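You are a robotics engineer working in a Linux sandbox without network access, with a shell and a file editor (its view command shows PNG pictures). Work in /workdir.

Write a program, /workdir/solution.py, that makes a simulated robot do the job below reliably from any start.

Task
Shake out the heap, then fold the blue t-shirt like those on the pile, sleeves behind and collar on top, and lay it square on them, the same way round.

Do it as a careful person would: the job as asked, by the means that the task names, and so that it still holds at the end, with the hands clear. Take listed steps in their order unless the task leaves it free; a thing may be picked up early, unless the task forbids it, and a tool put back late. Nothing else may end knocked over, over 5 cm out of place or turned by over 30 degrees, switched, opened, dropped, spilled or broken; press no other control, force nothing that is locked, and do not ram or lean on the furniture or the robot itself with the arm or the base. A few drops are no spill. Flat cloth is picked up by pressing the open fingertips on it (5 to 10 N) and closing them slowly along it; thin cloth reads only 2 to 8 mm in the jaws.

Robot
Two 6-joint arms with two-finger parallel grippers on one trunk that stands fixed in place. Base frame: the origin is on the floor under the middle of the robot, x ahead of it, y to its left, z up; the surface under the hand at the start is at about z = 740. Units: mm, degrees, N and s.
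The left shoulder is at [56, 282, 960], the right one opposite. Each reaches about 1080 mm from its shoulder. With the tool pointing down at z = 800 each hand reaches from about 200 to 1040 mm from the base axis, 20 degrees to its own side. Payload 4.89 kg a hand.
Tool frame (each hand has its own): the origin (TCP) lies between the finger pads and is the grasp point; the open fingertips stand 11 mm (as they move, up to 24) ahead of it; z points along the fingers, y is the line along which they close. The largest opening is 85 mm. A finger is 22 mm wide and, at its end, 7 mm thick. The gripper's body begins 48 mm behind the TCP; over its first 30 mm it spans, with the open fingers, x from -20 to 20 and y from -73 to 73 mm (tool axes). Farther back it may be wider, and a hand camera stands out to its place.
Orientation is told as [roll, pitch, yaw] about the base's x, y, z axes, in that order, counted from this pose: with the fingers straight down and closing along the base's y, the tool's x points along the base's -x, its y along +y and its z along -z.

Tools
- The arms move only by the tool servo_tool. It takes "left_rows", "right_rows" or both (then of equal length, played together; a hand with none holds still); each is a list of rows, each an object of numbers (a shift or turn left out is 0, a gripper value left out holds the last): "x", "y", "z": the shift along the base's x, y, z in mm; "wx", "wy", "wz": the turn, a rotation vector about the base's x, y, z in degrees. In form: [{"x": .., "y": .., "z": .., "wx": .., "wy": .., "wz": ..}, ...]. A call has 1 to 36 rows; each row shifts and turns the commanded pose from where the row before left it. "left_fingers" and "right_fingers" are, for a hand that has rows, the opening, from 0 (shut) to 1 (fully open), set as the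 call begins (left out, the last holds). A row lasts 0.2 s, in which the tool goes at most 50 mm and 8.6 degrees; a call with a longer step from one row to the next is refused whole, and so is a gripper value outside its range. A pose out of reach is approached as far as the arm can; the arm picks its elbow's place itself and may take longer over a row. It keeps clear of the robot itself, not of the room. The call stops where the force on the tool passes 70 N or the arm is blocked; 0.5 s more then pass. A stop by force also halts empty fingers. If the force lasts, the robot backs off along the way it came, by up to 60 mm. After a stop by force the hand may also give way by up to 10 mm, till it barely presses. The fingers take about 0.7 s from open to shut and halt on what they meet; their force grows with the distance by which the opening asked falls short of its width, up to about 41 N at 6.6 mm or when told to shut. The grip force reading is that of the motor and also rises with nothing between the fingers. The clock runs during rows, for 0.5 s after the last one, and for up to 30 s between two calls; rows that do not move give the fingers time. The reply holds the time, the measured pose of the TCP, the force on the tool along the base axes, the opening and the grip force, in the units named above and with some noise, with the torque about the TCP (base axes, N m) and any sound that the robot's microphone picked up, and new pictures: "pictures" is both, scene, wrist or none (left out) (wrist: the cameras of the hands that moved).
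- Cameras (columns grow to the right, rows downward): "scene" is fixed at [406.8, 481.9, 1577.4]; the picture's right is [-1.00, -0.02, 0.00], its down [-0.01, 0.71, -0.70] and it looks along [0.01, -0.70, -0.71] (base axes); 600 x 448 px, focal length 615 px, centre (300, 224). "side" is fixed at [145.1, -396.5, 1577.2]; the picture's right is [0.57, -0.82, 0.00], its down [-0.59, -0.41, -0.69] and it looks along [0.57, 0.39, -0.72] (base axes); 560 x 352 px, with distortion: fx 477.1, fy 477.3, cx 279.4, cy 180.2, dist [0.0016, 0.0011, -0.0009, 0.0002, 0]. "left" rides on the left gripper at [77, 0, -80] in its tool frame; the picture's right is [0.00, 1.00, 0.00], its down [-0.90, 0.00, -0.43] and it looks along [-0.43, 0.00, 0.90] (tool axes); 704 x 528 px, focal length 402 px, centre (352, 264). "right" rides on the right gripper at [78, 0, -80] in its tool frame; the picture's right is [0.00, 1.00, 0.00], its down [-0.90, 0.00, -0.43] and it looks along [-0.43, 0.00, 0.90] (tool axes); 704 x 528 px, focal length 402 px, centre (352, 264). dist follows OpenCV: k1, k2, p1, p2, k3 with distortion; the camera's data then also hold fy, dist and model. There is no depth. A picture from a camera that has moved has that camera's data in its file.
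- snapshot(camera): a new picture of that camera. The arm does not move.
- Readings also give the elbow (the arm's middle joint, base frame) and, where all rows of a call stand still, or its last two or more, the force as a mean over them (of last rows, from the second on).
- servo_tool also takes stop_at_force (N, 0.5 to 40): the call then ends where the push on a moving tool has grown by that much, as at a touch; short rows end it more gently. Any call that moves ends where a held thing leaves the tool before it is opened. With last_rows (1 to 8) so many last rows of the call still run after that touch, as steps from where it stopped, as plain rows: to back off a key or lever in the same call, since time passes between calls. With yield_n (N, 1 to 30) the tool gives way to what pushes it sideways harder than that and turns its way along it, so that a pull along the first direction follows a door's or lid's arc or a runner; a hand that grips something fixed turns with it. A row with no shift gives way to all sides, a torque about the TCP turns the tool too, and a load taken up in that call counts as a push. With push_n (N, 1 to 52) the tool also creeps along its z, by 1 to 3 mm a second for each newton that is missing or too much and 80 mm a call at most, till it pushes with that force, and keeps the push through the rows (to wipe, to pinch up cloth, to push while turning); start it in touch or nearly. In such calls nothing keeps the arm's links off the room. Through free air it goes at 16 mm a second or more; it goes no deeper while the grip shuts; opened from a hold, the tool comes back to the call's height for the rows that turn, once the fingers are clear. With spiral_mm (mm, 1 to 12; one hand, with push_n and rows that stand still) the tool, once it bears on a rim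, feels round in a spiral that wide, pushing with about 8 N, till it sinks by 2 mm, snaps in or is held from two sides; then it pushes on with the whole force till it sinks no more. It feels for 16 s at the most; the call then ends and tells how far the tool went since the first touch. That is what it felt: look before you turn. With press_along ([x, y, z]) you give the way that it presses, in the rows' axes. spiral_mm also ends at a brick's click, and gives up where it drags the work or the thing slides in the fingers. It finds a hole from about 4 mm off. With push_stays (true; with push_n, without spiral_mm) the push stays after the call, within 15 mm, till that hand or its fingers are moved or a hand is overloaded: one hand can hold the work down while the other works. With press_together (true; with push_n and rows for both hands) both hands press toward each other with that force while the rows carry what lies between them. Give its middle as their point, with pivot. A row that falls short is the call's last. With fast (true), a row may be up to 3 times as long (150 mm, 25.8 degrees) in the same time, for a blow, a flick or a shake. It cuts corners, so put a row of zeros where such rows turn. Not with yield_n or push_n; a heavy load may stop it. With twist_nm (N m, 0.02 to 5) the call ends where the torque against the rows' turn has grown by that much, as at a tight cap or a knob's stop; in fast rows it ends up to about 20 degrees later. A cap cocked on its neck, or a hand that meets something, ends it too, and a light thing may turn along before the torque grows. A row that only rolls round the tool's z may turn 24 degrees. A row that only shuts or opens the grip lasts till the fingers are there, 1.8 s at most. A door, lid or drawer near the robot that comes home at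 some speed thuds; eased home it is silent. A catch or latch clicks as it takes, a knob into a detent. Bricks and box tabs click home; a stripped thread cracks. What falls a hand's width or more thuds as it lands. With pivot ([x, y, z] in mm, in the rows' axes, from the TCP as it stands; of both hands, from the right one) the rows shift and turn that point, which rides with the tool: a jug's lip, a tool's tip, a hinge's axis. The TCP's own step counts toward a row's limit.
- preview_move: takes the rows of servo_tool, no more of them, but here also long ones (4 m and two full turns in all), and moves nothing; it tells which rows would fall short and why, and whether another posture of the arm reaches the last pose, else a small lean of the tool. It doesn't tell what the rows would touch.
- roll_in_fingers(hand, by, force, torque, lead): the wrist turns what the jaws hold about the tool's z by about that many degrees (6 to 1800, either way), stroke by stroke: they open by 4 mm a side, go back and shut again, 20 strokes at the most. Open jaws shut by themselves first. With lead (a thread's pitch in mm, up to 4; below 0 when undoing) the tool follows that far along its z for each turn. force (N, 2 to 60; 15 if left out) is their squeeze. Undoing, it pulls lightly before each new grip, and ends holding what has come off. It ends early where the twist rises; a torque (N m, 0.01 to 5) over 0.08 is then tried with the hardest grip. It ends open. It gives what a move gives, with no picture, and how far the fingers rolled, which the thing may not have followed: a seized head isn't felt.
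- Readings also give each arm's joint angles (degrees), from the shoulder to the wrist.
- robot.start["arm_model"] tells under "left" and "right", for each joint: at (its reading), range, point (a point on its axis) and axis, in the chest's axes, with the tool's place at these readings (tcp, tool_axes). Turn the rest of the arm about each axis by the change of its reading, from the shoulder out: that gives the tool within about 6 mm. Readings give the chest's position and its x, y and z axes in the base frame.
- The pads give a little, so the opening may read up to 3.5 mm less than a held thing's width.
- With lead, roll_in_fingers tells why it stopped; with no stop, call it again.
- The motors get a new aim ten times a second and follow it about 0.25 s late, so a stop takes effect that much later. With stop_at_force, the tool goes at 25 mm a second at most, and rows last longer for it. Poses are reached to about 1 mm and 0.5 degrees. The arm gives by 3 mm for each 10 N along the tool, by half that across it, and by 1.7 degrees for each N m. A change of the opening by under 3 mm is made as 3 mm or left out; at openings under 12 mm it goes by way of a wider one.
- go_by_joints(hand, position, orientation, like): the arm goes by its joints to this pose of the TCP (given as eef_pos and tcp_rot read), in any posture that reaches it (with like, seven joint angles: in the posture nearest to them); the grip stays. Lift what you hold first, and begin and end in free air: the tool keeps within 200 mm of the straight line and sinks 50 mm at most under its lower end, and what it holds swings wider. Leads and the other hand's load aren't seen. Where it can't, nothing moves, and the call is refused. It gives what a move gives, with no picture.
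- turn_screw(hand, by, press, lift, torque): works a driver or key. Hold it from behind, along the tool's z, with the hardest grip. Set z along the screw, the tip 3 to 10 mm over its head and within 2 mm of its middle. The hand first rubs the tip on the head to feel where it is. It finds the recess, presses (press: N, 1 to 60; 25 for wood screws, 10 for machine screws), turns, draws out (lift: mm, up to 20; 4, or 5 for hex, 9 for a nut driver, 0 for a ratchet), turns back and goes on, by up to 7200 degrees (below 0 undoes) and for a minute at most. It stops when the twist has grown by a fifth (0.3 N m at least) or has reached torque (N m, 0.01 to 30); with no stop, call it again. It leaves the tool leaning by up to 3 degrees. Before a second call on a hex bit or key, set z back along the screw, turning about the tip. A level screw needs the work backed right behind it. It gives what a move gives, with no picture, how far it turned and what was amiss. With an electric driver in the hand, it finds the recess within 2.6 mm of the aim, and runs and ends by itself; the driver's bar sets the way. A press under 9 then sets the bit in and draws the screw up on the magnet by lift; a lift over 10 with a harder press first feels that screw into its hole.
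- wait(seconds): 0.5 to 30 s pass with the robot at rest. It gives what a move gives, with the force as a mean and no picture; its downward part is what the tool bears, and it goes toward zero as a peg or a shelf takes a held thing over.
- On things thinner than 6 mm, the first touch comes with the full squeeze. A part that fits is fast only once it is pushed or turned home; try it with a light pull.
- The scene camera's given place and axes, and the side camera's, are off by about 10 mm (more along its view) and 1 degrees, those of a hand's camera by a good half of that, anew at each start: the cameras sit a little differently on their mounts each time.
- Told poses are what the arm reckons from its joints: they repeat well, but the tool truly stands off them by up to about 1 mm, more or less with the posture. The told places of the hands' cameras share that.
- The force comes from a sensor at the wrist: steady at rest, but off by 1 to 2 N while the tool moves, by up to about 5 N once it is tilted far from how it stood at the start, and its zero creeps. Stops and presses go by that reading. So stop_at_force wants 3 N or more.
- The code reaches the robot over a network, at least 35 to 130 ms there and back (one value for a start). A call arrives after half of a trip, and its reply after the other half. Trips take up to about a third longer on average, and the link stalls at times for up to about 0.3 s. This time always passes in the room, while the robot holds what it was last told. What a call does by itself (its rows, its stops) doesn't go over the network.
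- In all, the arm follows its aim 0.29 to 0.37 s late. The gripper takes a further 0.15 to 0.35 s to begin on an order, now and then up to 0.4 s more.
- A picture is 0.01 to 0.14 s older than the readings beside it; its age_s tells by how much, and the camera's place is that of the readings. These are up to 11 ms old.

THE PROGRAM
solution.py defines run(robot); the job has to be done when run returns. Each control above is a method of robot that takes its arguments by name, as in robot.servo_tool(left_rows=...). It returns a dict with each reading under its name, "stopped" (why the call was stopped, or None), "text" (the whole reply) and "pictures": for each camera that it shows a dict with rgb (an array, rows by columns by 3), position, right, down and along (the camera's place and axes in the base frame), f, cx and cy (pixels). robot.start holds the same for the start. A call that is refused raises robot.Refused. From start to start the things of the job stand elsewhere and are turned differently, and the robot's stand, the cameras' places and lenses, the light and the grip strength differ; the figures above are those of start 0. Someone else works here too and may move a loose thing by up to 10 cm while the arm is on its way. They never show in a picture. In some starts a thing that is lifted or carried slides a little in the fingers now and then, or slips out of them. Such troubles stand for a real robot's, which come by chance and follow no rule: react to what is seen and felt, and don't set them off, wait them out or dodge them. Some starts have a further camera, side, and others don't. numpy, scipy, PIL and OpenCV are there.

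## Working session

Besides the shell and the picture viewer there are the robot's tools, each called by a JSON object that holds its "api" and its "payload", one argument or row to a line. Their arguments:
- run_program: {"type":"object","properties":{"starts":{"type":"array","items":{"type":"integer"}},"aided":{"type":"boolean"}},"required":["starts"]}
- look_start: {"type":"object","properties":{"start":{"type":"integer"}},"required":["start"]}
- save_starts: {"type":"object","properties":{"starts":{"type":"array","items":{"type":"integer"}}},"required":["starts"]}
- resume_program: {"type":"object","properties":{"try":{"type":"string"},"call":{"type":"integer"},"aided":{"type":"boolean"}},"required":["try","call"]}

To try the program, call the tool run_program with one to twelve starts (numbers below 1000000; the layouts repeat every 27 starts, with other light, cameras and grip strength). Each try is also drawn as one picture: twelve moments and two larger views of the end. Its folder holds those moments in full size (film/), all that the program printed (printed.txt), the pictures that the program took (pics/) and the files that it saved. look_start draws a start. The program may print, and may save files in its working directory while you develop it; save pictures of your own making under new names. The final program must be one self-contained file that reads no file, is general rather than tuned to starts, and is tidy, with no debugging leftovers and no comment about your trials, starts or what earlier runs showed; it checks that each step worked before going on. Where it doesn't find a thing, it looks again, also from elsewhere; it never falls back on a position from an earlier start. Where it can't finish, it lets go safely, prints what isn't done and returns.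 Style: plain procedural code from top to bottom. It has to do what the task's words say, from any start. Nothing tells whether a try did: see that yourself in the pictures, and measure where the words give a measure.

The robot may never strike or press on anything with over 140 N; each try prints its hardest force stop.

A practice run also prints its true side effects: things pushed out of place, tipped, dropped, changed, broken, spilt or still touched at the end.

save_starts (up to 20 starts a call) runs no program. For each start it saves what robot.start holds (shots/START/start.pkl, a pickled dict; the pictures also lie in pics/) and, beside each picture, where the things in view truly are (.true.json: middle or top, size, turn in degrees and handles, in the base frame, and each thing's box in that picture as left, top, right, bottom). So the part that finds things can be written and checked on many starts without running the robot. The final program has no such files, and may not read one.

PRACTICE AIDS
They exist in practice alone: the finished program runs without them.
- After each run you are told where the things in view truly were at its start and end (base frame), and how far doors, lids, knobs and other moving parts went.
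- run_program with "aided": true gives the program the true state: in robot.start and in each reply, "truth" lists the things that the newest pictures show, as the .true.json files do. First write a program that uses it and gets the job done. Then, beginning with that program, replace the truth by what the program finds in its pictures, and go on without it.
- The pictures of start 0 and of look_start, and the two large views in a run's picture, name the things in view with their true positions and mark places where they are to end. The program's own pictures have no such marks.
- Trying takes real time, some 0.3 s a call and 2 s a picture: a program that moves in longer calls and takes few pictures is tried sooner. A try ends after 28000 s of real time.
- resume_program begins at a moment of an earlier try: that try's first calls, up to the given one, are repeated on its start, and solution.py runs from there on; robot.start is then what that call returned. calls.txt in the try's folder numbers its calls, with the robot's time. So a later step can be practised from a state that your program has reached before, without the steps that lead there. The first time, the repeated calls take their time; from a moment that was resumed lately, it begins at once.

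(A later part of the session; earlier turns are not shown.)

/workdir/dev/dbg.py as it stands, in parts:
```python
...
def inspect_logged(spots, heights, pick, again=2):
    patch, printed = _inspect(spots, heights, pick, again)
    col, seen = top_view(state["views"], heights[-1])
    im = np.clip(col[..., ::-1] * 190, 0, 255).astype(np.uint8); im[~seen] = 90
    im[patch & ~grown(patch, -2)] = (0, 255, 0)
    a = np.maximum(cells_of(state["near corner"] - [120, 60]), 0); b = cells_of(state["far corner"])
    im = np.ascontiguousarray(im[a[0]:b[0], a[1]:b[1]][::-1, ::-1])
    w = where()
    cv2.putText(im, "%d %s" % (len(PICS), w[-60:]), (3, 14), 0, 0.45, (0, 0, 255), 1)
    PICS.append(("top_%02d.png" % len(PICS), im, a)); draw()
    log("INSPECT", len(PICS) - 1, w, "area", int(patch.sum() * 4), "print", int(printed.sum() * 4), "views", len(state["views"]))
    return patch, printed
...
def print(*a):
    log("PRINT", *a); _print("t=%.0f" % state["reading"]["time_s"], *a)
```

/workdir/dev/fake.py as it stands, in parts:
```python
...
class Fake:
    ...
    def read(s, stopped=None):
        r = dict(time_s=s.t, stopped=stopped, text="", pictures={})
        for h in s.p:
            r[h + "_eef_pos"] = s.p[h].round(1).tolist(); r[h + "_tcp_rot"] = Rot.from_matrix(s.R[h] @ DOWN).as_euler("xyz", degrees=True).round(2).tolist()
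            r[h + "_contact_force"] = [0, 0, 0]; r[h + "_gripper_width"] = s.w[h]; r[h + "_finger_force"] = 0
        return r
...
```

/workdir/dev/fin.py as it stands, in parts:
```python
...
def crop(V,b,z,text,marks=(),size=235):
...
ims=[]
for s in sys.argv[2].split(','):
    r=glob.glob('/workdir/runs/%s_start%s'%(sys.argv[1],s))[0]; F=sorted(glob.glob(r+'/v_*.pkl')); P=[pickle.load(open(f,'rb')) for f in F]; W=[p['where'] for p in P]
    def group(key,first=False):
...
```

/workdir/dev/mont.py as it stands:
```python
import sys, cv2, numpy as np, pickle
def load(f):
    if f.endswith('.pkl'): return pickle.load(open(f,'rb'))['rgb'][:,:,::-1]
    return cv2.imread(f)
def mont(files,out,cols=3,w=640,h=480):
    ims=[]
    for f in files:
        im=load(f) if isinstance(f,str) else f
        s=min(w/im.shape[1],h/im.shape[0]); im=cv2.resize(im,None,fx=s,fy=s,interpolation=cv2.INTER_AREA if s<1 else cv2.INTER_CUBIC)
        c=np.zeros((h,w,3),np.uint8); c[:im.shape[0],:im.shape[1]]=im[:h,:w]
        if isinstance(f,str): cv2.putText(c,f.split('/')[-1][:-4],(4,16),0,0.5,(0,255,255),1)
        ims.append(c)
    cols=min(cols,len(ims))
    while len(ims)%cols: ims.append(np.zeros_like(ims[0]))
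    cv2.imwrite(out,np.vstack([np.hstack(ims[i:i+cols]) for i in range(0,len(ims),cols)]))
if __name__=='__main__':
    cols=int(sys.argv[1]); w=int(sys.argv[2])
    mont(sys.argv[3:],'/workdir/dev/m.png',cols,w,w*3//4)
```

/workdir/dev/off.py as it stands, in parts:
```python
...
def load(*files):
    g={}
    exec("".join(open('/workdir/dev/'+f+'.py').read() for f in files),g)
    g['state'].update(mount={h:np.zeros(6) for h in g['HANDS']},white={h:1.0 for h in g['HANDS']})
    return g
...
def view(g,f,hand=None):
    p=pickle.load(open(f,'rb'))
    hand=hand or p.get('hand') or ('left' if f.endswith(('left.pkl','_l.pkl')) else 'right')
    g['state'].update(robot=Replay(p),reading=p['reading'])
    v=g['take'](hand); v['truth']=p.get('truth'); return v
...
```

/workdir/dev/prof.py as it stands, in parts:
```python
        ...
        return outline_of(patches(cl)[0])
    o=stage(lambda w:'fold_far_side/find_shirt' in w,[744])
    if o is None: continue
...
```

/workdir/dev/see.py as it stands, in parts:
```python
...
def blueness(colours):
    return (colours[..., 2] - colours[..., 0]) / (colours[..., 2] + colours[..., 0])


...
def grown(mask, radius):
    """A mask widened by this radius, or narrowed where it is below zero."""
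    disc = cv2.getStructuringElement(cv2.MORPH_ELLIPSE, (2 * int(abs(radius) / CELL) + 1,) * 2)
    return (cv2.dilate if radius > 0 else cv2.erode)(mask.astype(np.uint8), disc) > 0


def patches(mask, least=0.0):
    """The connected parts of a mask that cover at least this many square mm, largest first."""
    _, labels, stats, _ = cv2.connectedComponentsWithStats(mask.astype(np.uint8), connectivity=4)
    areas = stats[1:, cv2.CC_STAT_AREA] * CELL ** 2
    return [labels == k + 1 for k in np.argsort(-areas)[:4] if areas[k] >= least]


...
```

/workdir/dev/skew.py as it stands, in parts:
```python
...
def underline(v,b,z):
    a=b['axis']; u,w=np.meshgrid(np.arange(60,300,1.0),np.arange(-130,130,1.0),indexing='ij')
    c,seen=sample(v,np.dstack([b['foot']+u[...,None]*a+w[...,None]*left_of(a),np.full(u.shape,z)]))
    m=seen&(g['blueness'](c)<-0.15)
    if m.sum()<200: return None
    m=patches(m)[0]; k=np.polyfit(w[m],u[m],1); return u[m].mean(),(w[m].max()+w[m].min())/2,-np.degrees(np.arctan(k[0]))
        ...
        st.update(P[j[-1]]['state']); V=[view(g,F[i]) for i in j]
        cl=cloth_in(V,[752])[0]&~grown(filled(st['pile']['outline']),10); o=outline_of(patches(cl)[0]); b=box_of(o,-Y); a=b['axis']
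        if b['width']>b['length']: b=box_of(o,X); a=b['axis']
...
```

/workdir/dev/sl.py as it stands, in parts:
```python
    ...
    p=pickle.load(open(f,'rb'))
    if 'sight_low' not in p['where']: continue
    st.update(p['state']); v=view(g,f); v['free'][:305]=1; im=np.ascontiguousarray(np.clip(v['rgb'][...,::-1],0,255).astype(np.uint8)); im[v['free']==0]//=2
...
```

View /workdir/dev/m.png

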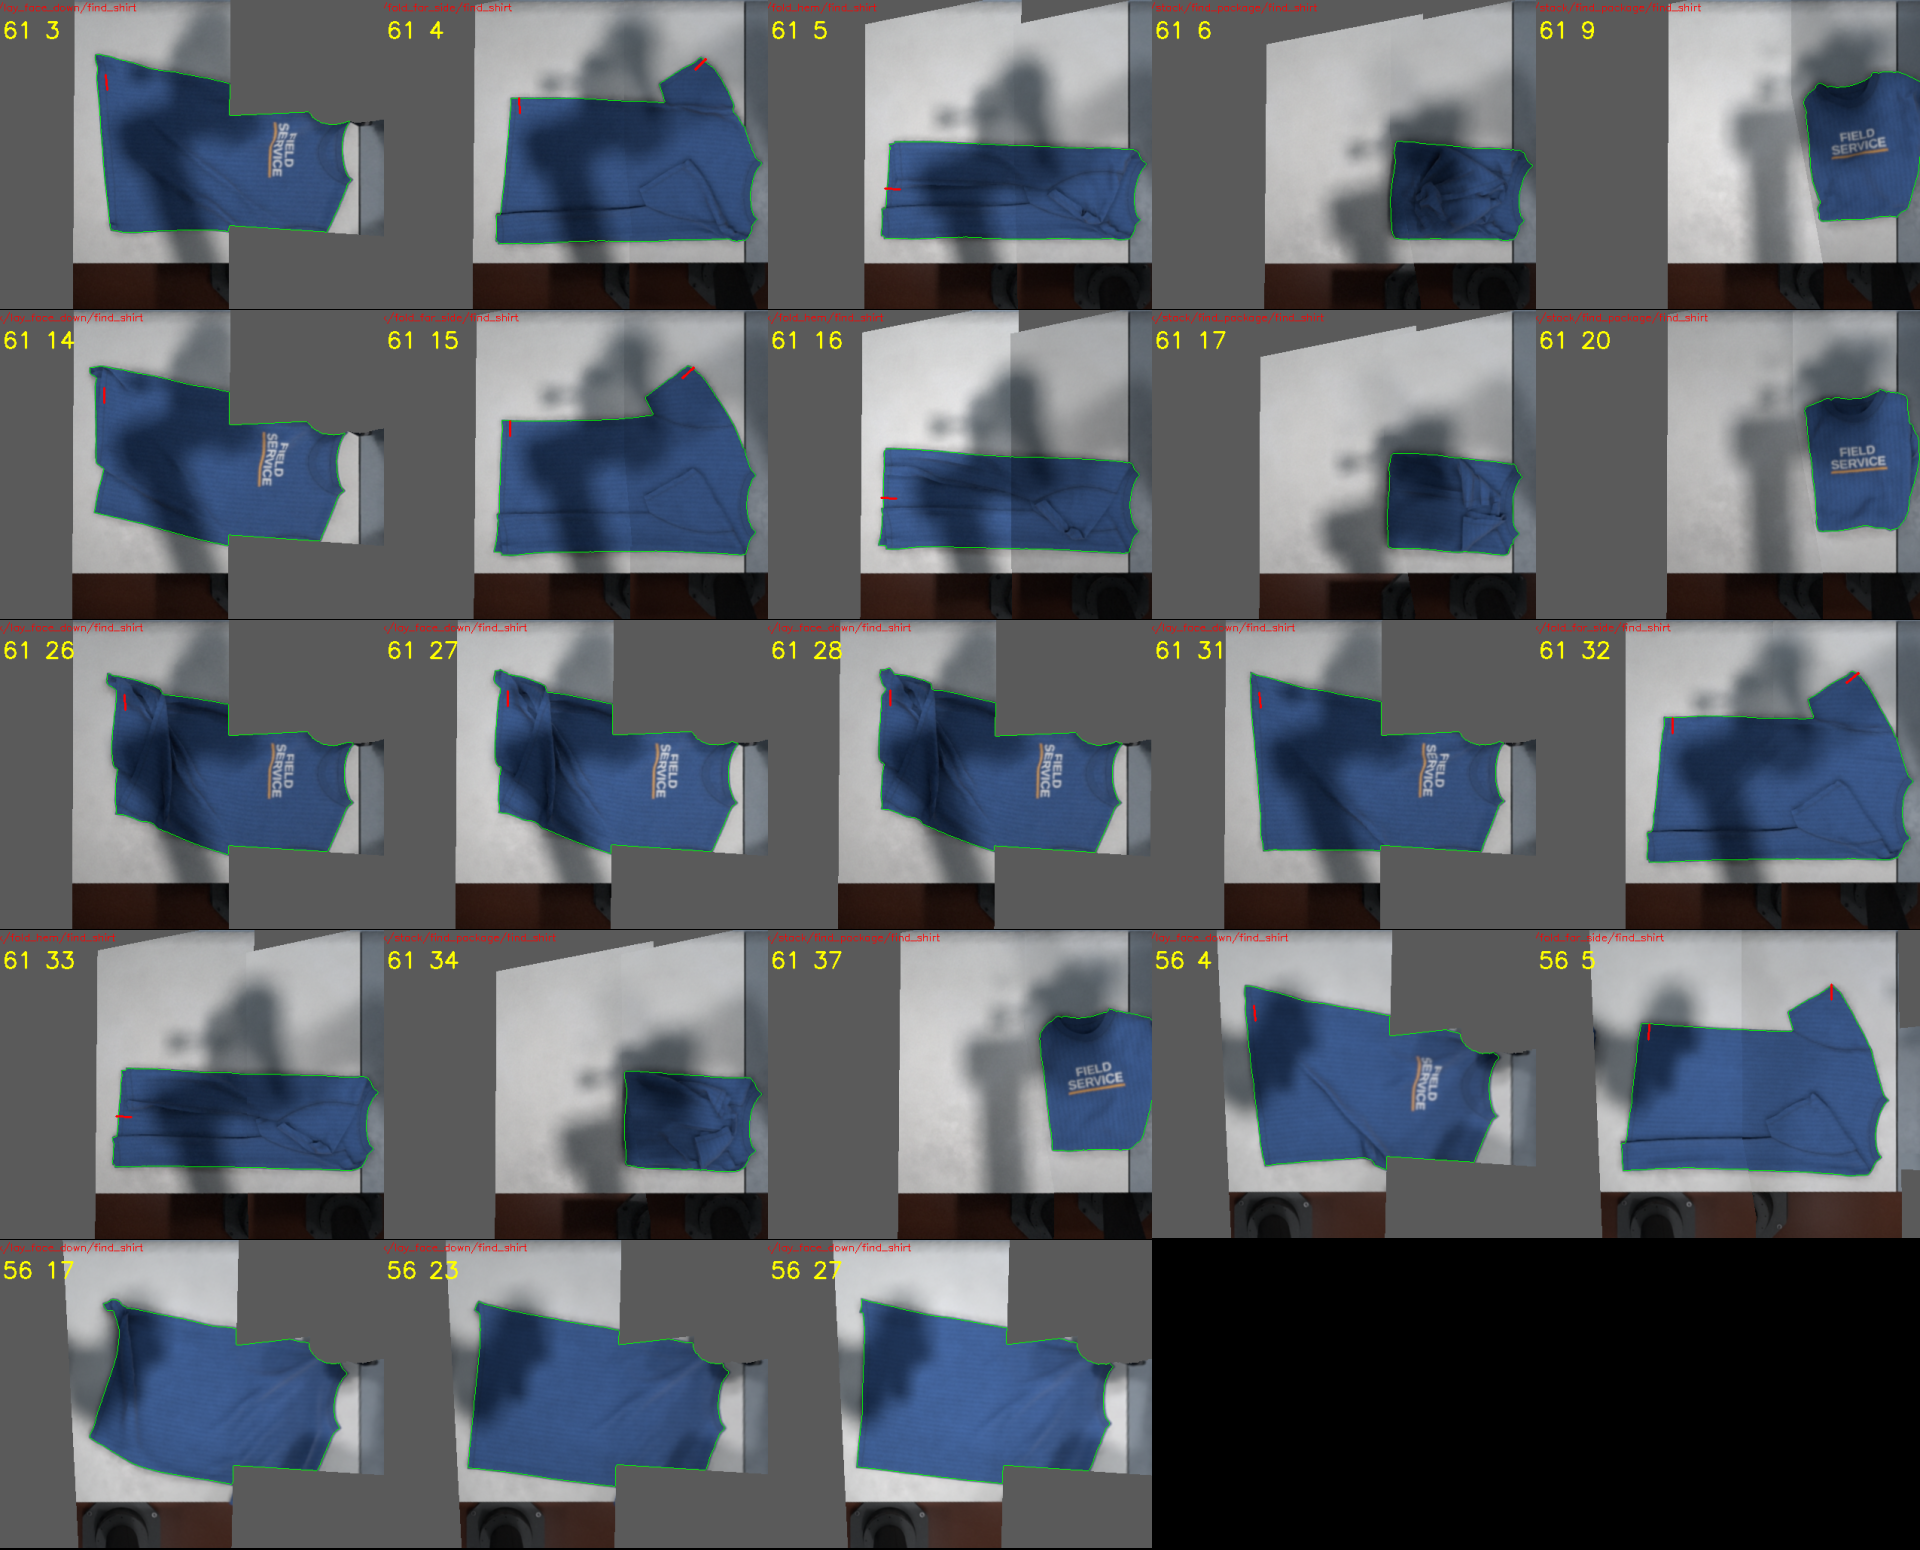

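```bash
cd /workdir/dev; python3 - <<'E'
from off import *
src=open('fin.py').read(); exec(src[src.index("g=load"):src.index("ims=[]")])
r='/workdir/runs/041_start61'; F=sorted(glob.glob(r+'/v_*.pkl')); P=[pickle.load(open(f,'rb')) for f in F]; W=[p['where'] for p in P]; ims=[]
for n in [i for i in range(len(W)) if 'skew_of' in W[i]]:
    ims.append(cv2.resize(np.uint8(P[n]['rgb'][...,::-1]),(627,470))[:,113:513])
    st.update(P[n+1]['state']); V=[view(g,F[i]) for i in (n+1,n+2)]
    ims.append(crop(V,dict(foot=np.array([470,108.]),axis=X,width=270,length=350),755,'61'))
r='/workdir/runs/041_start80'; F=sorted(glob.glob(r+'/v_*.pkl')); P=[pickle.load(open(f,'rb')) for f in F]; W=[p['where'] for p in P]
n=[i for i in range(len(W)) if 'skew_of' in W[i]][0]; ims.append(cv2.resize(np.uint8(P[n]['rgb'][...,::-1]),(627,470))[:,113:513])
mont(ims,'/workdir/dev/m.png',4,400,470)
E
grep -A2 'lay_package' ../runs/041_start61/log.txt | grep -v '^--\|snap\|BOX\|INSP' | sed -n '14,48p' | cut -c1-125
```

```text
     right [636.5, 335.9, 799.8] [4.9, -9.9, 26.9] F [-0.5, -0.9, 0.7] w 56.3 0.0 [44.1, 74.0, 0.0, 24.6, 109.6, 88.3, 17.0]
#122 stack/lay_package/hang_package/pinch/pinch/touch_down/shift t=243.5 real=1166 STOP stopped in row 2 (right hand): the fo
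     left [454.3, 342.3, 768.8] [-0.3, 0.0, -2.6] F [0.1, 0.3, 1.9] w 56.3 0.7 [-8.5, 16.1, 0.0, 139.7, 155.8, 89.7, -11.2]
     right [636.7, 336.0, 775.7] [4.7, -10.0, 27.0] F [-0.7, -0.3, 4.3] w 56.3 0.2 [44.2, 75.4, 0.0, 25.3, 111.6, 88.5, 16.9]
#123 fold_and_stack/stack/lay_package/hang_package/pinch/pinch/set_fingers t=246.2 real=1193 
     left [455.2, 342.1, 771.5] [-0.4, -0.2, -2.7] F [1.0, -0.8, 11.0] w 7.6 28.6 [-8.6, 15.7, 0.0, 139.6, 155.4, 89.6, -11.3
     right [636.6, 336.3, 776.0] [5.0, -10.3, 26.9] F [-0.9, -0.7, 12.1] w 2.8 30.9 [44.1, 75.1, 0.0, 26.1, 112.5, 88.3, 17.0
#124 fold_and_stack/stack/lay_package/hang_package/pinch/pinch/shift t=247.6 real=1206 
     left [454.2, 342.1, 773.6] [-0.4, 0.0, -2.7] F [0.4, -0.4, 1.1] w 7.3 28.6 [-8.5, 15.2, 0.0, 139.5, 154.5, 89.6, -11.2]
     right [636.1, 336.3, 778.0] [5.0, -10.1, 26.9] F [-0.2, 0.2, 5.0] w 2.8 30.8 [44.1, 75.0, 0.0, 26.0, 112.1, 88.2, 17.0]
#125 fold_and_stack/stack/lay_package/hang_package t=253.0 real=1258 
     left [445.6, 135.7, 1169.1] [-0.6, -6.1, -2.5] F [-0.2, -0.1, -1.7] w 7.3 27.4 [20.9, -7.4, 0.0, 94.8, 93.4, 91.4, 18.2]
     right [625.4, 127.2, 1166.8] [5.8, 1.5, -2.3] F [-0.5, 0.2, -0.2] w 2.8 31.1 [32.5, 44.0, 0.0, 25.4, 71.5, 84.4, 35.0]
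SKEW -0.4
#127 fold_and_stack/stack/lay_package t=257.8 real=1305 
     left [796.2, 200.5, 1130.2] [45.2, -4.7, -89.8] F [1.3, 0.1, -1.8] w 6.7 27.6 [7.2, 20.1, 0.0, 89.3, 154.7, 92.0, -81.4]
     right [798.4, 20.6, 1130.3] [44.1, 5.7, -89.9] F [-1.1, -2.3, 1.2] w 2.5 30.5 [25.7, 34.2, 0.0, 67.0, 143.8, 103.7, 112.
#128 fold_and_stack/stack/lay_package t=262.7 real=1351 
     left [477.3, 198.6, 776.5] [40.8, -4.2, -89.6] F [1.9, -0.2, 0.5] w 6.7 27.3 [15.2, 40.5, 0.0, 146.5, 227.5, 97.0, -75.4
     right [477.9, 18.9, 775.8] [39.7, 5.3, -89.5] F [-0.1, -2.2, 1.8] w 2.5 31.0 [42.2, 41.2, 0.0, 121.7, 197.4, 111.8, 126.
#129 fold_and_stack/stack/lay_package/let_go/set_fingers t=264.4 real=1363 
     left [477.5, 198.6, 776.1] [40.1, -4.1, -89.5] F [1.2, -0.3, -0.2] w 22.1 0.1 [15.1, 39.8, 0.0, 146.3, 226.0, 96.9, -75.
     right [477.8, 18.9, 775.8] [39.6, 5.4, -89.5] F [-0.7, -2.1, 1.6] w 22.4 0.1 [42.2, 41.2, 0.0, 121.7, 197.3, 111.7, 126.
#130 fold_and_stack/stack/lay_package/let_go/shift t=265.7 real=1371 
     left [427.5, 198.5, 820.4] [27.4, 0.8, -89.2] F [1.2, -0.4, -1.6] w 22.1 0.1 [18.4, 15.9, 0.0, 148.1, 189.9, 99.3, -73.2
     right [427.8, 18.7, 820.7] [40.6, 9.5, -89.3] F [-1.1, -2.9, 1.5] w 22.4 0.1 [45.6, 33.4, 0.0, 128.3, 197.9, 111.7, 131.
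#131 fold_and_stack/stack/lay_package/let_go/shift t=267.6 real=1372 
     left [428.3, 198.3, 910.8] [27.2, 0.8, -89.2] F [0.8, -0.2, -0.9] w 22.1 0.1 [18.3, -3.3, 0.0, 143.7, 166.1, 99.3, -73.3
     right [427.9, 19.0, 911.2] [40.4, 9.9, -89.3] F [-1.2, -2.6, 2.3] w 22.4 0.0 [45.4, 19.4, 0.0, 127.3, 183.1, 111.2, 131.
#132 fold_and_stack/stack/lay_package/park t=272.1 real=1375 
     left [418.7, 638.9, 1280.0] [0.3, 0.0, -44.9] F [-0.1, 0.1, -1.0] w 84.8 0.1 [-50.0, -9.3, 0.0, 78.0, 69.0, 90.0, -94.9]
     right [420.1, -500.3, 1279.5] [0.1, -0.2, -45.1] F [-0.4, 0.7, 0.1] w 85.1 0.1 [-33.9, -16.2, 0.0, 83.2, 67.3, 89.9, 11.
#278 stack/lay_package/find_package/find_shirt/look t=593.2 real=2862 
     left [471.7, 441.0, 1246.2] [0.1, 11.8, -90.2] F [0.6, -0.3, 0.3] w 85.1 0.0 [-15.0, -12.0, 0.0, 87.0, 78.2, 101.4, -105
     right [530.5, 111.3, 1247.0] [-0.1, 11.9, -90.2] F [-1.0, 0.1, 0.8] w 85.1 0.0 [34.2, 26.8, 0.0, 43.3, 76.9, 80.2, 125.0
```

View /workdir/dev/m.png

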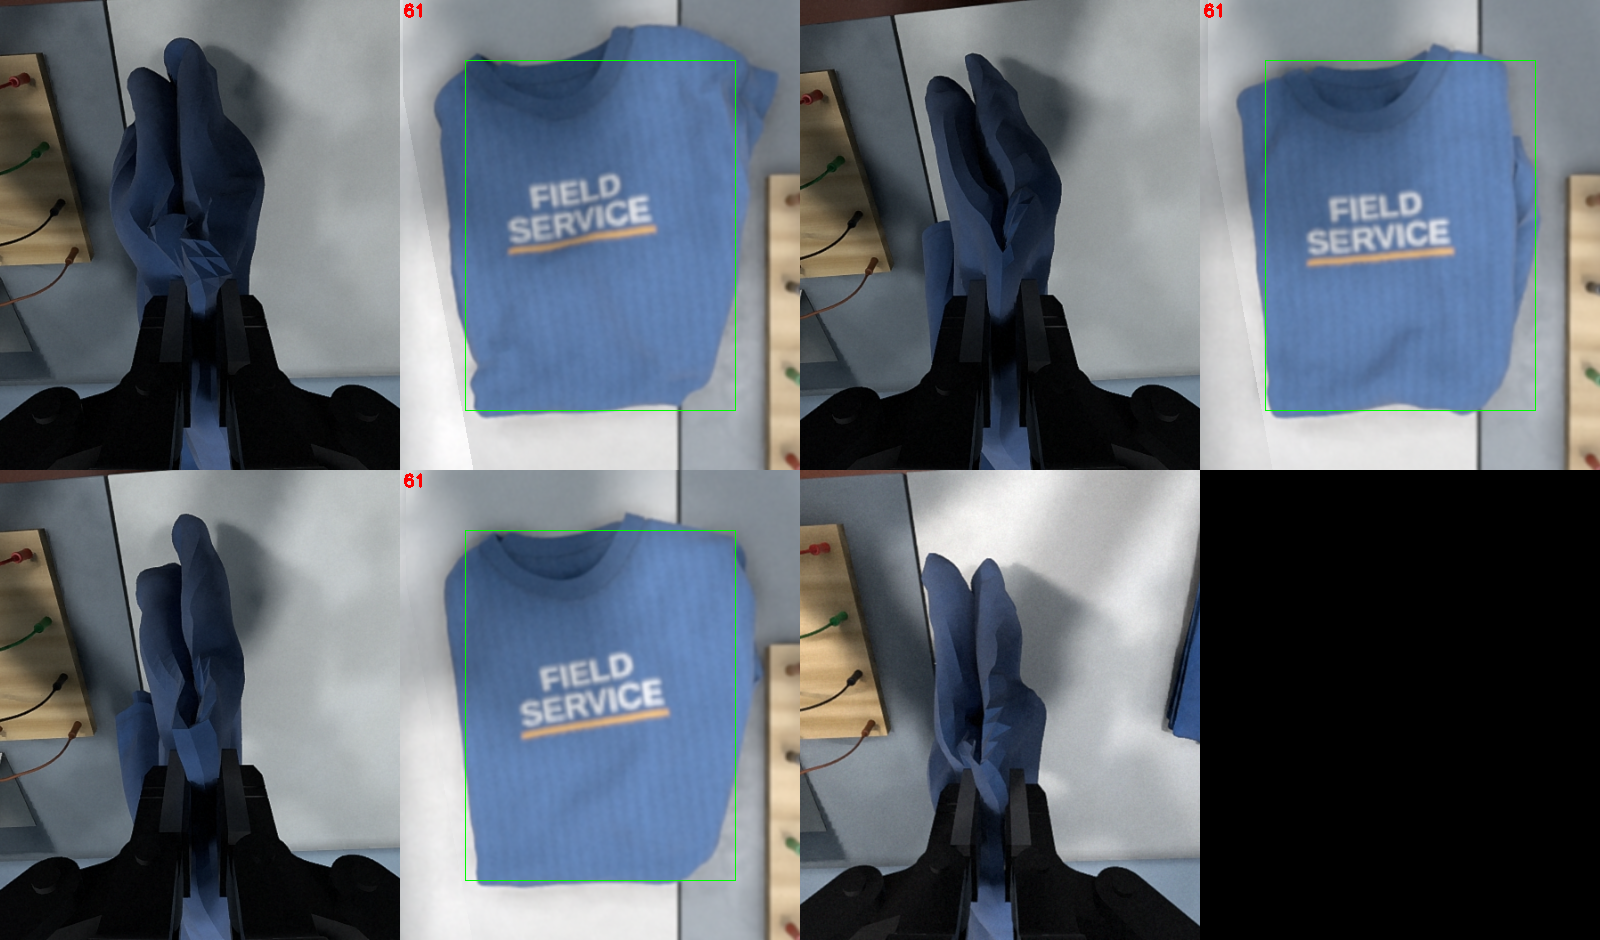

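```bash
cd /workdir/dev; cat > th.py <<'E'
from off import *
g=load('motion','see','shape','steps'); st=g['state']; grown,patches,blueness=g['grown'],g['patches'],g['blueness']
rows=[]
for r in sorted(glob.glob('/workdir/runs/03[3-6]_start*')+glob.glob('/workdir/runs/041_start*')):
  n=0; A=[]
  for f in sorted(glob.glob(r+'/v_*.pkl')):
    p=pickle.load(open(f,'rb'))
    if 'sight_low' in p['where'] and n<2:
        n+=1; st.update(p['state']); c=(cv2.GaussianBlur(p['rgb'].astype(np.float32),(0,0),1.2)+3)/st['white']['left']; b=blueness(c)[:305,200:560]; l=c[:305,200:560,1]
        core=patches(grown(grown(b>0.28,8),-8))[0]; inner=grown(core,-6); outer=~grown(core,16)
        rows.append((r[-12:],np.percentile(b[inner],[0.5,5,50]).round(2),np.percentile(b[outer],[90,99,99.8]).round(2),np.percentile(l[inner],[50,99]).round(2),np.percentile(l[outer&(b>0.15)],[1,50]).round(2) if (outer&(b>0.15)).any() else ''))
for x in rows[::2]+rows[-11::2]: print(*x)
E
python3 th.py; cat > pr.py <<'E'
from off import *
g=load('motion','see','shape','steps'); st=g['state']; grown,patches,blueness=g['grown'],g['patches'],g['blueness']
for r in sorted(glob.glob('/workdir/runs/036_start*')+glob.glob('/workdir/runs/041_start*')):
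  out=[]
  for f in sorted(glob.glob(r+'/v_*.pkl')):
    p=pickle.load(open(f,'rb'))
    if 'lay_face_down/find_shirt' in p['where'] or (('fold_far_side/find' in p['where'] or 'stack/find_package' in p['where']) and 'right' in f):
        st.update(p['state']); v=view(g,f); c,seen=g['top_view']([v],744); blue=seen&(blueness(c)>0.22)
        a=(grown(grown(blue,14),-18)&seen&~blue&patches(g['cloth_in']([v],[744])[0]|grown(grown(blue,14),-18))[0]).sum()*4
        out.append('%s%d'%(p['where'].split('/find')[0].split('/')[-1][:6]+':',a))
  print(r[-11:],*out)
E
python3 pr.py
```

```text
s/033_start0 [0.3  0.37 0.46] [0.05 0.11 0.13] [0.22 0.4 ] 
s/033_start1 [0.25 0.32 0.41] [0.11 0.17 0.24] [0.25 0.36] [0.14 0.21]
/033_start10 [0.28 0.34 0.43] [0.12 0.18 0.25] [0.23 0.35] [0.14 0.2 ]
/033_start12 [0.26 0.33 0.41] [0.11 0.21 0.26] [0.29 0.36] [0.12 0.19]
/033_start22 [0.35 0.45 0.52] [0.08 0.22 0.29] [0.21 0.28] [0.07 0.21]
s/033_start4 [0.26 0.32 0.41] [0.11 0.2  0.27] [0.23 0.38] [0.12 0.2 ]
/034_start10 [0.31 0.37 0.43] [0.12 0.18 0.24] [0.23 0.36] [0.11 0.2 ]
/034_start17 [0.27 0.36 0.44] [0.14 0.22 0.3 ] [0.2  0.32] [0.09 0.2 ]
/034_start18 [0.31 0.38 0.45] [0.09 0.19 0.25] [0.19 0.28] [0.12 0.19]
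/034_start22 [0.34 0.41 0.5 ] [0.14 0.23 0.29] [0.21 0.31] [0.08 0.46]
s/034_start4 [0.31 0.37 0.43] [0.12 0.2  0.27] [0.21 0.33] [0.09 0.19]
s/034_start7 [0.24 0.32 0.42] [0.14 0.28 0.32] [0.24 0.46] [0.09 0.2 ]
s/035_start1 [0.27 0.32 0.43] [0.12 0.17 0.27] [0.22 0.35] [0.12 0.19]
/035_start17 [0.25 0.31 0.44] [0.13 0.22 0.28] [0.21 0.44] [0.12 0.25]
/035_start18 [0.34 0.38 0.45] [0.09 0.18 0.24] [0.21 0.31] [0.14 0.21]
/035_start22 [0.3  0.39 0.5 ] [0.15 0.22 0.3 ] [0.2  0.32] [0.09 0.41]
s/035_start4 [0.33 0.37 0.45] [0.12 0.2  0.27] [0.2  0.36] [0.11 0.19]
/036_start27 [0.35 0.4  0.5 ] [0.13 0.24 0.38] [0.19 0.29] [0.11 0.36]
/036_start34 [0.25 0.34 0.45] [0.16 0.26 0.34] [0.17 0.35] [0.06 0.22]
/036_start35 [0.31 0.37 0.49] [0.16 0.26 0.35] [0.15 0.33] [0.05 0.32]
/036_start44 [0.22 0.29 0.43] [0.12 0.21 0.28] [0.19 0.36] [0.09 0.18]
/036_start49 [0.36 0.41 0.49] [0.14 0.2  0.29] [0.2  0.28] [0.14 0.44]
/036_start53 [0.24 0.33 0.42] [0.13 0.23 0.28] [0.2  0.38] [0.1  0.17]
/041_start54 [0.29 0.36 0.45] [0.12 0.19 0.29] [0.22 0.31] [0.11 0.14]
/041_start56 [0.3  0.33 0.41] [0.14 0.46 0.54] [0.29 0.38] [0.06 0.2 ]
/041_start61 [0.26 0.35 0.45] [0.16 0.29 0.34] [0.18 0.38] [0.06 0.17]
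/041_start71 [0.22 0.28 0.43] [0.12 0.23 0.28] [0.21 0.4 ] [0.08 0.21]
/041_start76 [0.31 0.38 0.47] [0.16 0.21 0.28] [0.19 0.29] [0.11 0.38]
/041_start80 [0.33 0.38 0.45] [0.14 0.24 0.28] [0.21 0.39] [0.07 0.22]
/041_start54 [0.26 0.34 0.41] [0.12 0.2  0.32] [0.28 0.39] [0.03 0.15]
/041_start56 [0.29 0.33 0.41] [0.13 0.19 0.33] [0.33 0.41] [0.17 0.39]
/041_start61 [0.35 0.4  0.51] [0.15 0.28 0.39] [0.14 0.29] [0.06 0.15]
/041_start71 [0.22 0.29 0.49] [0.12 0.28 0.52] [0.12 0.36] [0.04 0.19]
/041_start76 [0.31 0.36 0.44] [0.12 0.21 0.3 ] [0.22 0.35] [0.1  0.18]
/041_start80 [0.34 0.39 0.46] [0.09 0.22 0.37] [0.2  0.35] [0.08 0.18]
036_start27 lay_fa:7108 fold_f:36 stack:0
036_start34 lay_fa:5176 fold_f:32 stack:0
036_start35 lay_fa:5640 fold_f:24 stack:0
036_start44 lay_fa:5260 fold_f:36 stack:0
036_start49 lay_fa:5244 fold_f:36 stack:0
036_start53 lay_fa:5788 fold_f:32 stack:0
041_start54 lay_fa:5884 fold_f:20 stack:0
041_start56 lay_fa:3440 fold_f:24 stack:0 lay_fa:0 lay_fa:0 lay_fa:0
041_start61 lay_fa:7024 fold_f:52 stack:0 stack:6684 lay_fa:6936 fold_f:28 stack:0 stack:6932 lay_fa:5880 lay_fa:5916 lay_fa:5744 lay_fa:6896 fold_f:24 stack:0 stack:7268
041_start71 lay_fa:6976 fold_f:36 stack:0 lay_fa:5068 fold_f:20 stack:0
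041_start76 lay_fa:5596 lay_fa:2880
041_start80 lay_fa:5928 fold_f:28 stack:0 lay_fa:5256 fold_f:32
```

```bash
cd /workdir/dev; ls; wc -l motion.py see.py shape.py steps.py dbg.py; cat motion.py
```

```text
_r.py
alltops.py
arm.py
b1.py
b2.py
b3.py
base.py
col.py
dbg.py
dry.py
ed.py
fake.py
fin.py
fin2.py
gp.py
lay.py
lg.py
m.png
m2.png
m3.png
meas.py
mk.sh
mont.py
motion.py
off.py
old
om.py
ortho.py
ov_left0.png
ov_left1.png
ov_right0.png
ov_right1.png
ov_scene0.png
ov_scene1.png
ov_side0.png
ov_side1.png
overview.py
pr.py
prof.py
res.py
see.py
shape.py
skew.py
sl.py
sp.py
steps.py
stk.py
strips.py
t1.py
t2.py
t3.py
t4.py
t5.py
t6.py
t7.py
th.py
tops.py
x1.py
  235 motion.py
  193 see.py
  145 shape.py
  470 steps.py
   74 dbg.py
 1117 total
"""Shake out a t-shirt, fold it like those on the pile and lay it square on them.

The shirt is hung from a sleeve, shaken and caught at its lowest corner, laid out, and taken up along
the line of its first fold. Laid face down, it gets its other side and its hem folded in. The package
is then hung from its folded edge and laid face up on the pile. Where both hands cannot reach the
pile, the pile is drawn nearer first and pushed back to its place afterwards.
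"""
import cv2
import numpy as np
from scipy import ndimage
from scipy.optimize import least_squares
from scipy.spatial.transform import Rotation

HANDS = ("left", "right")
SHOULDER = {"left": np.array([60.0, 420.0]), "right": np.array([60.0, -420.0])}
X, Y = np.eye(2)
UP = np.array([0.0, 0.0, 1.0])
DOWN = np.diag([-1.0, 1.0, -1.0])
MIRROR = np.diag([1.0, -1.0, 1.0])
CAMERA_AT = np.array([77.0, 0.0, -80.0])
LINK_RADII = np.array([57, 57, 57, 57, 78, 78, 57])
STILL = {"x": 0.0}
TABLE = 740.0
PILE_TOP = TABLE + 39
CELL = 2.0
ATTEMPTS = 8
GRID = np.arange(0, 1400, CELL), np.arange(-900, 1400, CELL)

state = {}


class Trouble(Exception):
    """A step did not come out as planned."""


class Missed(Trouble):
    """A grasp failed and left the cloth as it was, so the step can be tried again."""


# ---------------------------------------------------------------- geometry

def length(v):
    return np.linalg.norm(v, axis=-1)


def unit(v):
    return v / length(v)[..., None]


def heading(v):
    return np.degrees(np.arctan2(v[1], v[0]))


def toward(degrees):
    return np.array([np.cos(np.radians(degrees)), np.sin(np.radians(degrees))])


def angle_between(start, end):
    return (heading(end) - heading(start) + 180) % 360 - 180


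def left_of(v):
    return np.array([-v[1], v[0]])


def at(spot, z):
    return np.array([spot[0], spot[1], z], float)


def turn(axis, degrees):
    return Rotation.from_rotvec(np.asarray(axis, float) * degrees, degrees=True).as_matrix()


def tool(yaw, lean=0.0, way=X):
    """Fingers down with this yaw, then leaned so that they point along a level direction."""
    return turn(at(-left_of(way), 0), lean) @ turn(UP, yaw) @ DOWN


def position(hand):
    return np.array(state["reading"][hand + "_eef_pos"], float)


def attitude(hand):
    return Rotation.from_euler("xyz", state["reading"][hand + "_tcp_rot"], degrees=True).as_matrix() @ DOWN


def opening(hand):
    return state["reading"][hand + "_gripper_width"]


# ---------------------------------------------------------------- arms

def posture(hand, p, R):
    """For a tool pose: the distance from shoulder to wrist, the arm's links as line segments, and the wrist's roll."""
    flip = MIRROR if hand == "right" else np.eye(3)
    p, R = flip @ p, flip @ R @ flip
    along, shoulder = R[:, 2], at(SHOULDER["left"], 960)
    wrist = p - 242 * along
    w = wrist - shoulder
    out = np.sqrt(max(w[0] ** 2 + w[1] ** 2 - 134 ** 2, 1.0))
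    swing = np.arctan2(w[1], w[0]) + np.arctan2(134, out)
    ahead, side = np.array([[np.cos(swing), np.sin(swing), 0], [-np.sin(swing), np.cos(swing), 0]])
    link = unit((along @ ahead) * UP - along[2] * ahead)
    out, up = out - 100 * (link @ ahead), w[2] - 100 * link[2]
    span = np.hypot(out, up)
    bend = np.arccos(np.clip((span ** 2 - 425 ** 2 - 392 ** 2) / (2 * 425 * 392), -1, 1))
    lift = np.arctan2(out, up) - np.arctan2(392 * np.sin(bend), 425 + 392 * np.cos(bend))
    knuckle = wrist - 100 * link
    forearm = knuckle + 127 * side
    elbow = shoulder + 425 * (np.sin(lift) * ahead + np.cos(lift) * UP) - 7 * side
    lens = p + R @ CAMERA_AT
    links = np.array([[p - 60 * along, wrist - 15 * along], [wrist, knuckle - 15 * link],
                      [knuckle, forearm + 15 * side], [forearm, elbow], [elbow, elbow - 130 * side],
                      [elbow - 130 * side, shoulder - 138 * side], [lens, lens]])
    return span, links @ flip, np.degrees(np.arccos(np.clip(-link @ R[:, 0], -1, 1)))


def gaps(one, other):
    """The room between each link of one arm and each link of the other."""
    share = np.linspace(0, 1, 12)[:, None, None]
    points = (one[:, 0] * (1 - share) + one[:, 1] * share)[:, :, None] - other[:, 0]
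    way = other[:, 1] - other[:, 0]
    foot = np.clip((points * way).sum(-1) / ((way * way).sum(-1) + 1e-9), 0, 1)
    return (length(points - foot[..., None] * way).min(0) - LINK_RADII - LINK_RADII[:, None]).ravel()


def overreach(span, links, roll):
    """By how many mm an arm is too stretched, too folded, too near the table and the walls, or too twisted."""
    ends = links.reshape(-1, 3)
    return np.maximum([span - 798, 228 - span, TABLE + 45 - ends[:, 2].min(),
                       *(ends[:, :2].max(0) + 75 - state["far corner"]), 2 * (roll - 162)], 0)


def strain(poses):
    """By how many mm {hand: pose} breaks the limits of reach and room; a hand left out stands still."""
    arms = {h: posture(h, *(poses[h] if h in poses else (position(h), attitude(h)))) for h in HANDS}
    return np.concatenate([overreach(*arms[h]) for h in poses] +
                          [np.maximum(-gaps(arms["left"][1], arms["right"][1]), 0)])


def ease(poses, guess=None):
    """Lean the tools as little as will bring the poses within reach and clear of each other."""
    def leaned(leans):
        return {h: (p, turn(at(lean, 0), 1) @ R) for (h, (p, R)), lean in zip(poses.items(), leans.reshape(-1, 2))}

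    leans = np.zeros(2 * len(poses))
    if strain(poses).any():
        leans = least_squares(lambda v: np.concatenate([0.25 * v, strain(leaned(v))]),
                              leans if guess is None else guess, x_scale=10.0, ftol=1e-3, max_nfev=20).x
    return leaned(leans), leans


def difference(a, b):
    return b[0] - a[0], Rotation.from_matrix(b[1] @ a[1].T).as_rotvec(degrees=True)


def pieces(a, b, step, angle):
    """In how many steps of this size the hands get from poses a to poses b."""
    return max(1, *(int(np.ceil(max(length(np.array(difference(a[h], b[h]))) / [step, angle]))) for h in b))


def servo(**arguments):
    try:
        state["reading"] = state["robot"].servo_tool(**arguments)
    except state["robot"].Refused as refusal:
        raise Trouble(f"a move was refused: {refusal}")
    return state["reading"]["stopped"]


def move(stops, step=45.0, fingers=None, rest=0, **options):
    """Go through a list of {hand: (position, attitude)}. Tells whether a touch ended the move."""
    wanted = last = {h: (position(h), attitude(h)) for h in stops[0]}
    rows, leans = {h: [] for h in last}, None
    for goal in stops:
        goal = {h: (np.minimum(p, at(state["far corner"] - 55, np.inf)), R) for h, (p, R) in goal.items()}
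        way = {h: difference(wanted[h], goal[h]) for h in goal}
        for share in np.linspace(0, 1, pieces(wanted, goal, 130, 30) + 1)[1:]:
            poses, leans = ease({h: (p + share * way[h][0], turn(way[h][1], share) @ R)
                                 for h, (p, R) in wanted.items()}, leans)
            count = pieces(last, poses, step, 8)
            for h in poses:
                row = np.concatenate(difference(last[h], poses[h])) / count
                rows[h] += [dict(zip(("x", "y", "z", "wx", "wy", "wz"), row.tolist()))] * count
            last = poses
        wanted = goal
    for h in rows:
        rows[h] += [STILL] * rest
        if fingers is not None:
            options[h + "_fingers"] = fingers / 85
    for first in range(0, max(map(len, rows.values())), 36):
        part = {h: rows[h][first:first + 36] for h in rows}
        ends = {h: position(h) + [sum(row.get(k, 0) for row in part[h]) for k in "xyz"] for h in rows}
        stopped = servo(**{h + "_rows": part[h] for h in rows}, **options)
        if stopped and "changed by as much" in stopped:
            return True
        if stopped and "left the tool" in stopped and min(map(opening, rows)) > 15:
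            return move(stops[-1:], step)
        if stopped or max(length(position(h) - ends[h]) for h in rows) > 45:
            raise Trouble(stopped or "a hand fell short of its goal")
    return False


def shift(hands, offset, **options):
    return move([{h: (position(h) + offset, attitude(h)) for h in hands}], **options)


def set_fingers(hands, width, **options):
    servo(**{h + "_rows": [STILL] * 2 for h in hands}, **{h + "_fingers": width / 85 for h in hands}, **options)


def touch_down(hand, force=4):
    if not shift([hand], (TABLE - position(hand)[2]) * UP, stop_at_force=force):
        raise Trouble("the fingers found no surface")


def shake(hands, depth, times):
    rows = [{"z": -depth}, STILL, {"z": depth}, STILL] * times
    stopped = servo(**{h + "_rows": rows for h in hands}, fast=True)
    if stopped:
        raise Trouble(stopped)


def let_go(hands, away, width=22):
    """Open a little, slip out of the cloth, and rise clear of it."""
    set_fingers(hands, width)
    shift(hands, at(away, 45), step=25)
    shift(hands, 90 * UP)


def park(hands):
    """Take empty hands up and out of the way."""
    y = {"left": np.clip(state["far corner"][1] - 320, 300, 640), "right": -500}
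    move([{h: (np.array([420, y[h], 1280.0]), tool(-45)) for h in hands}], fingers=85)
```

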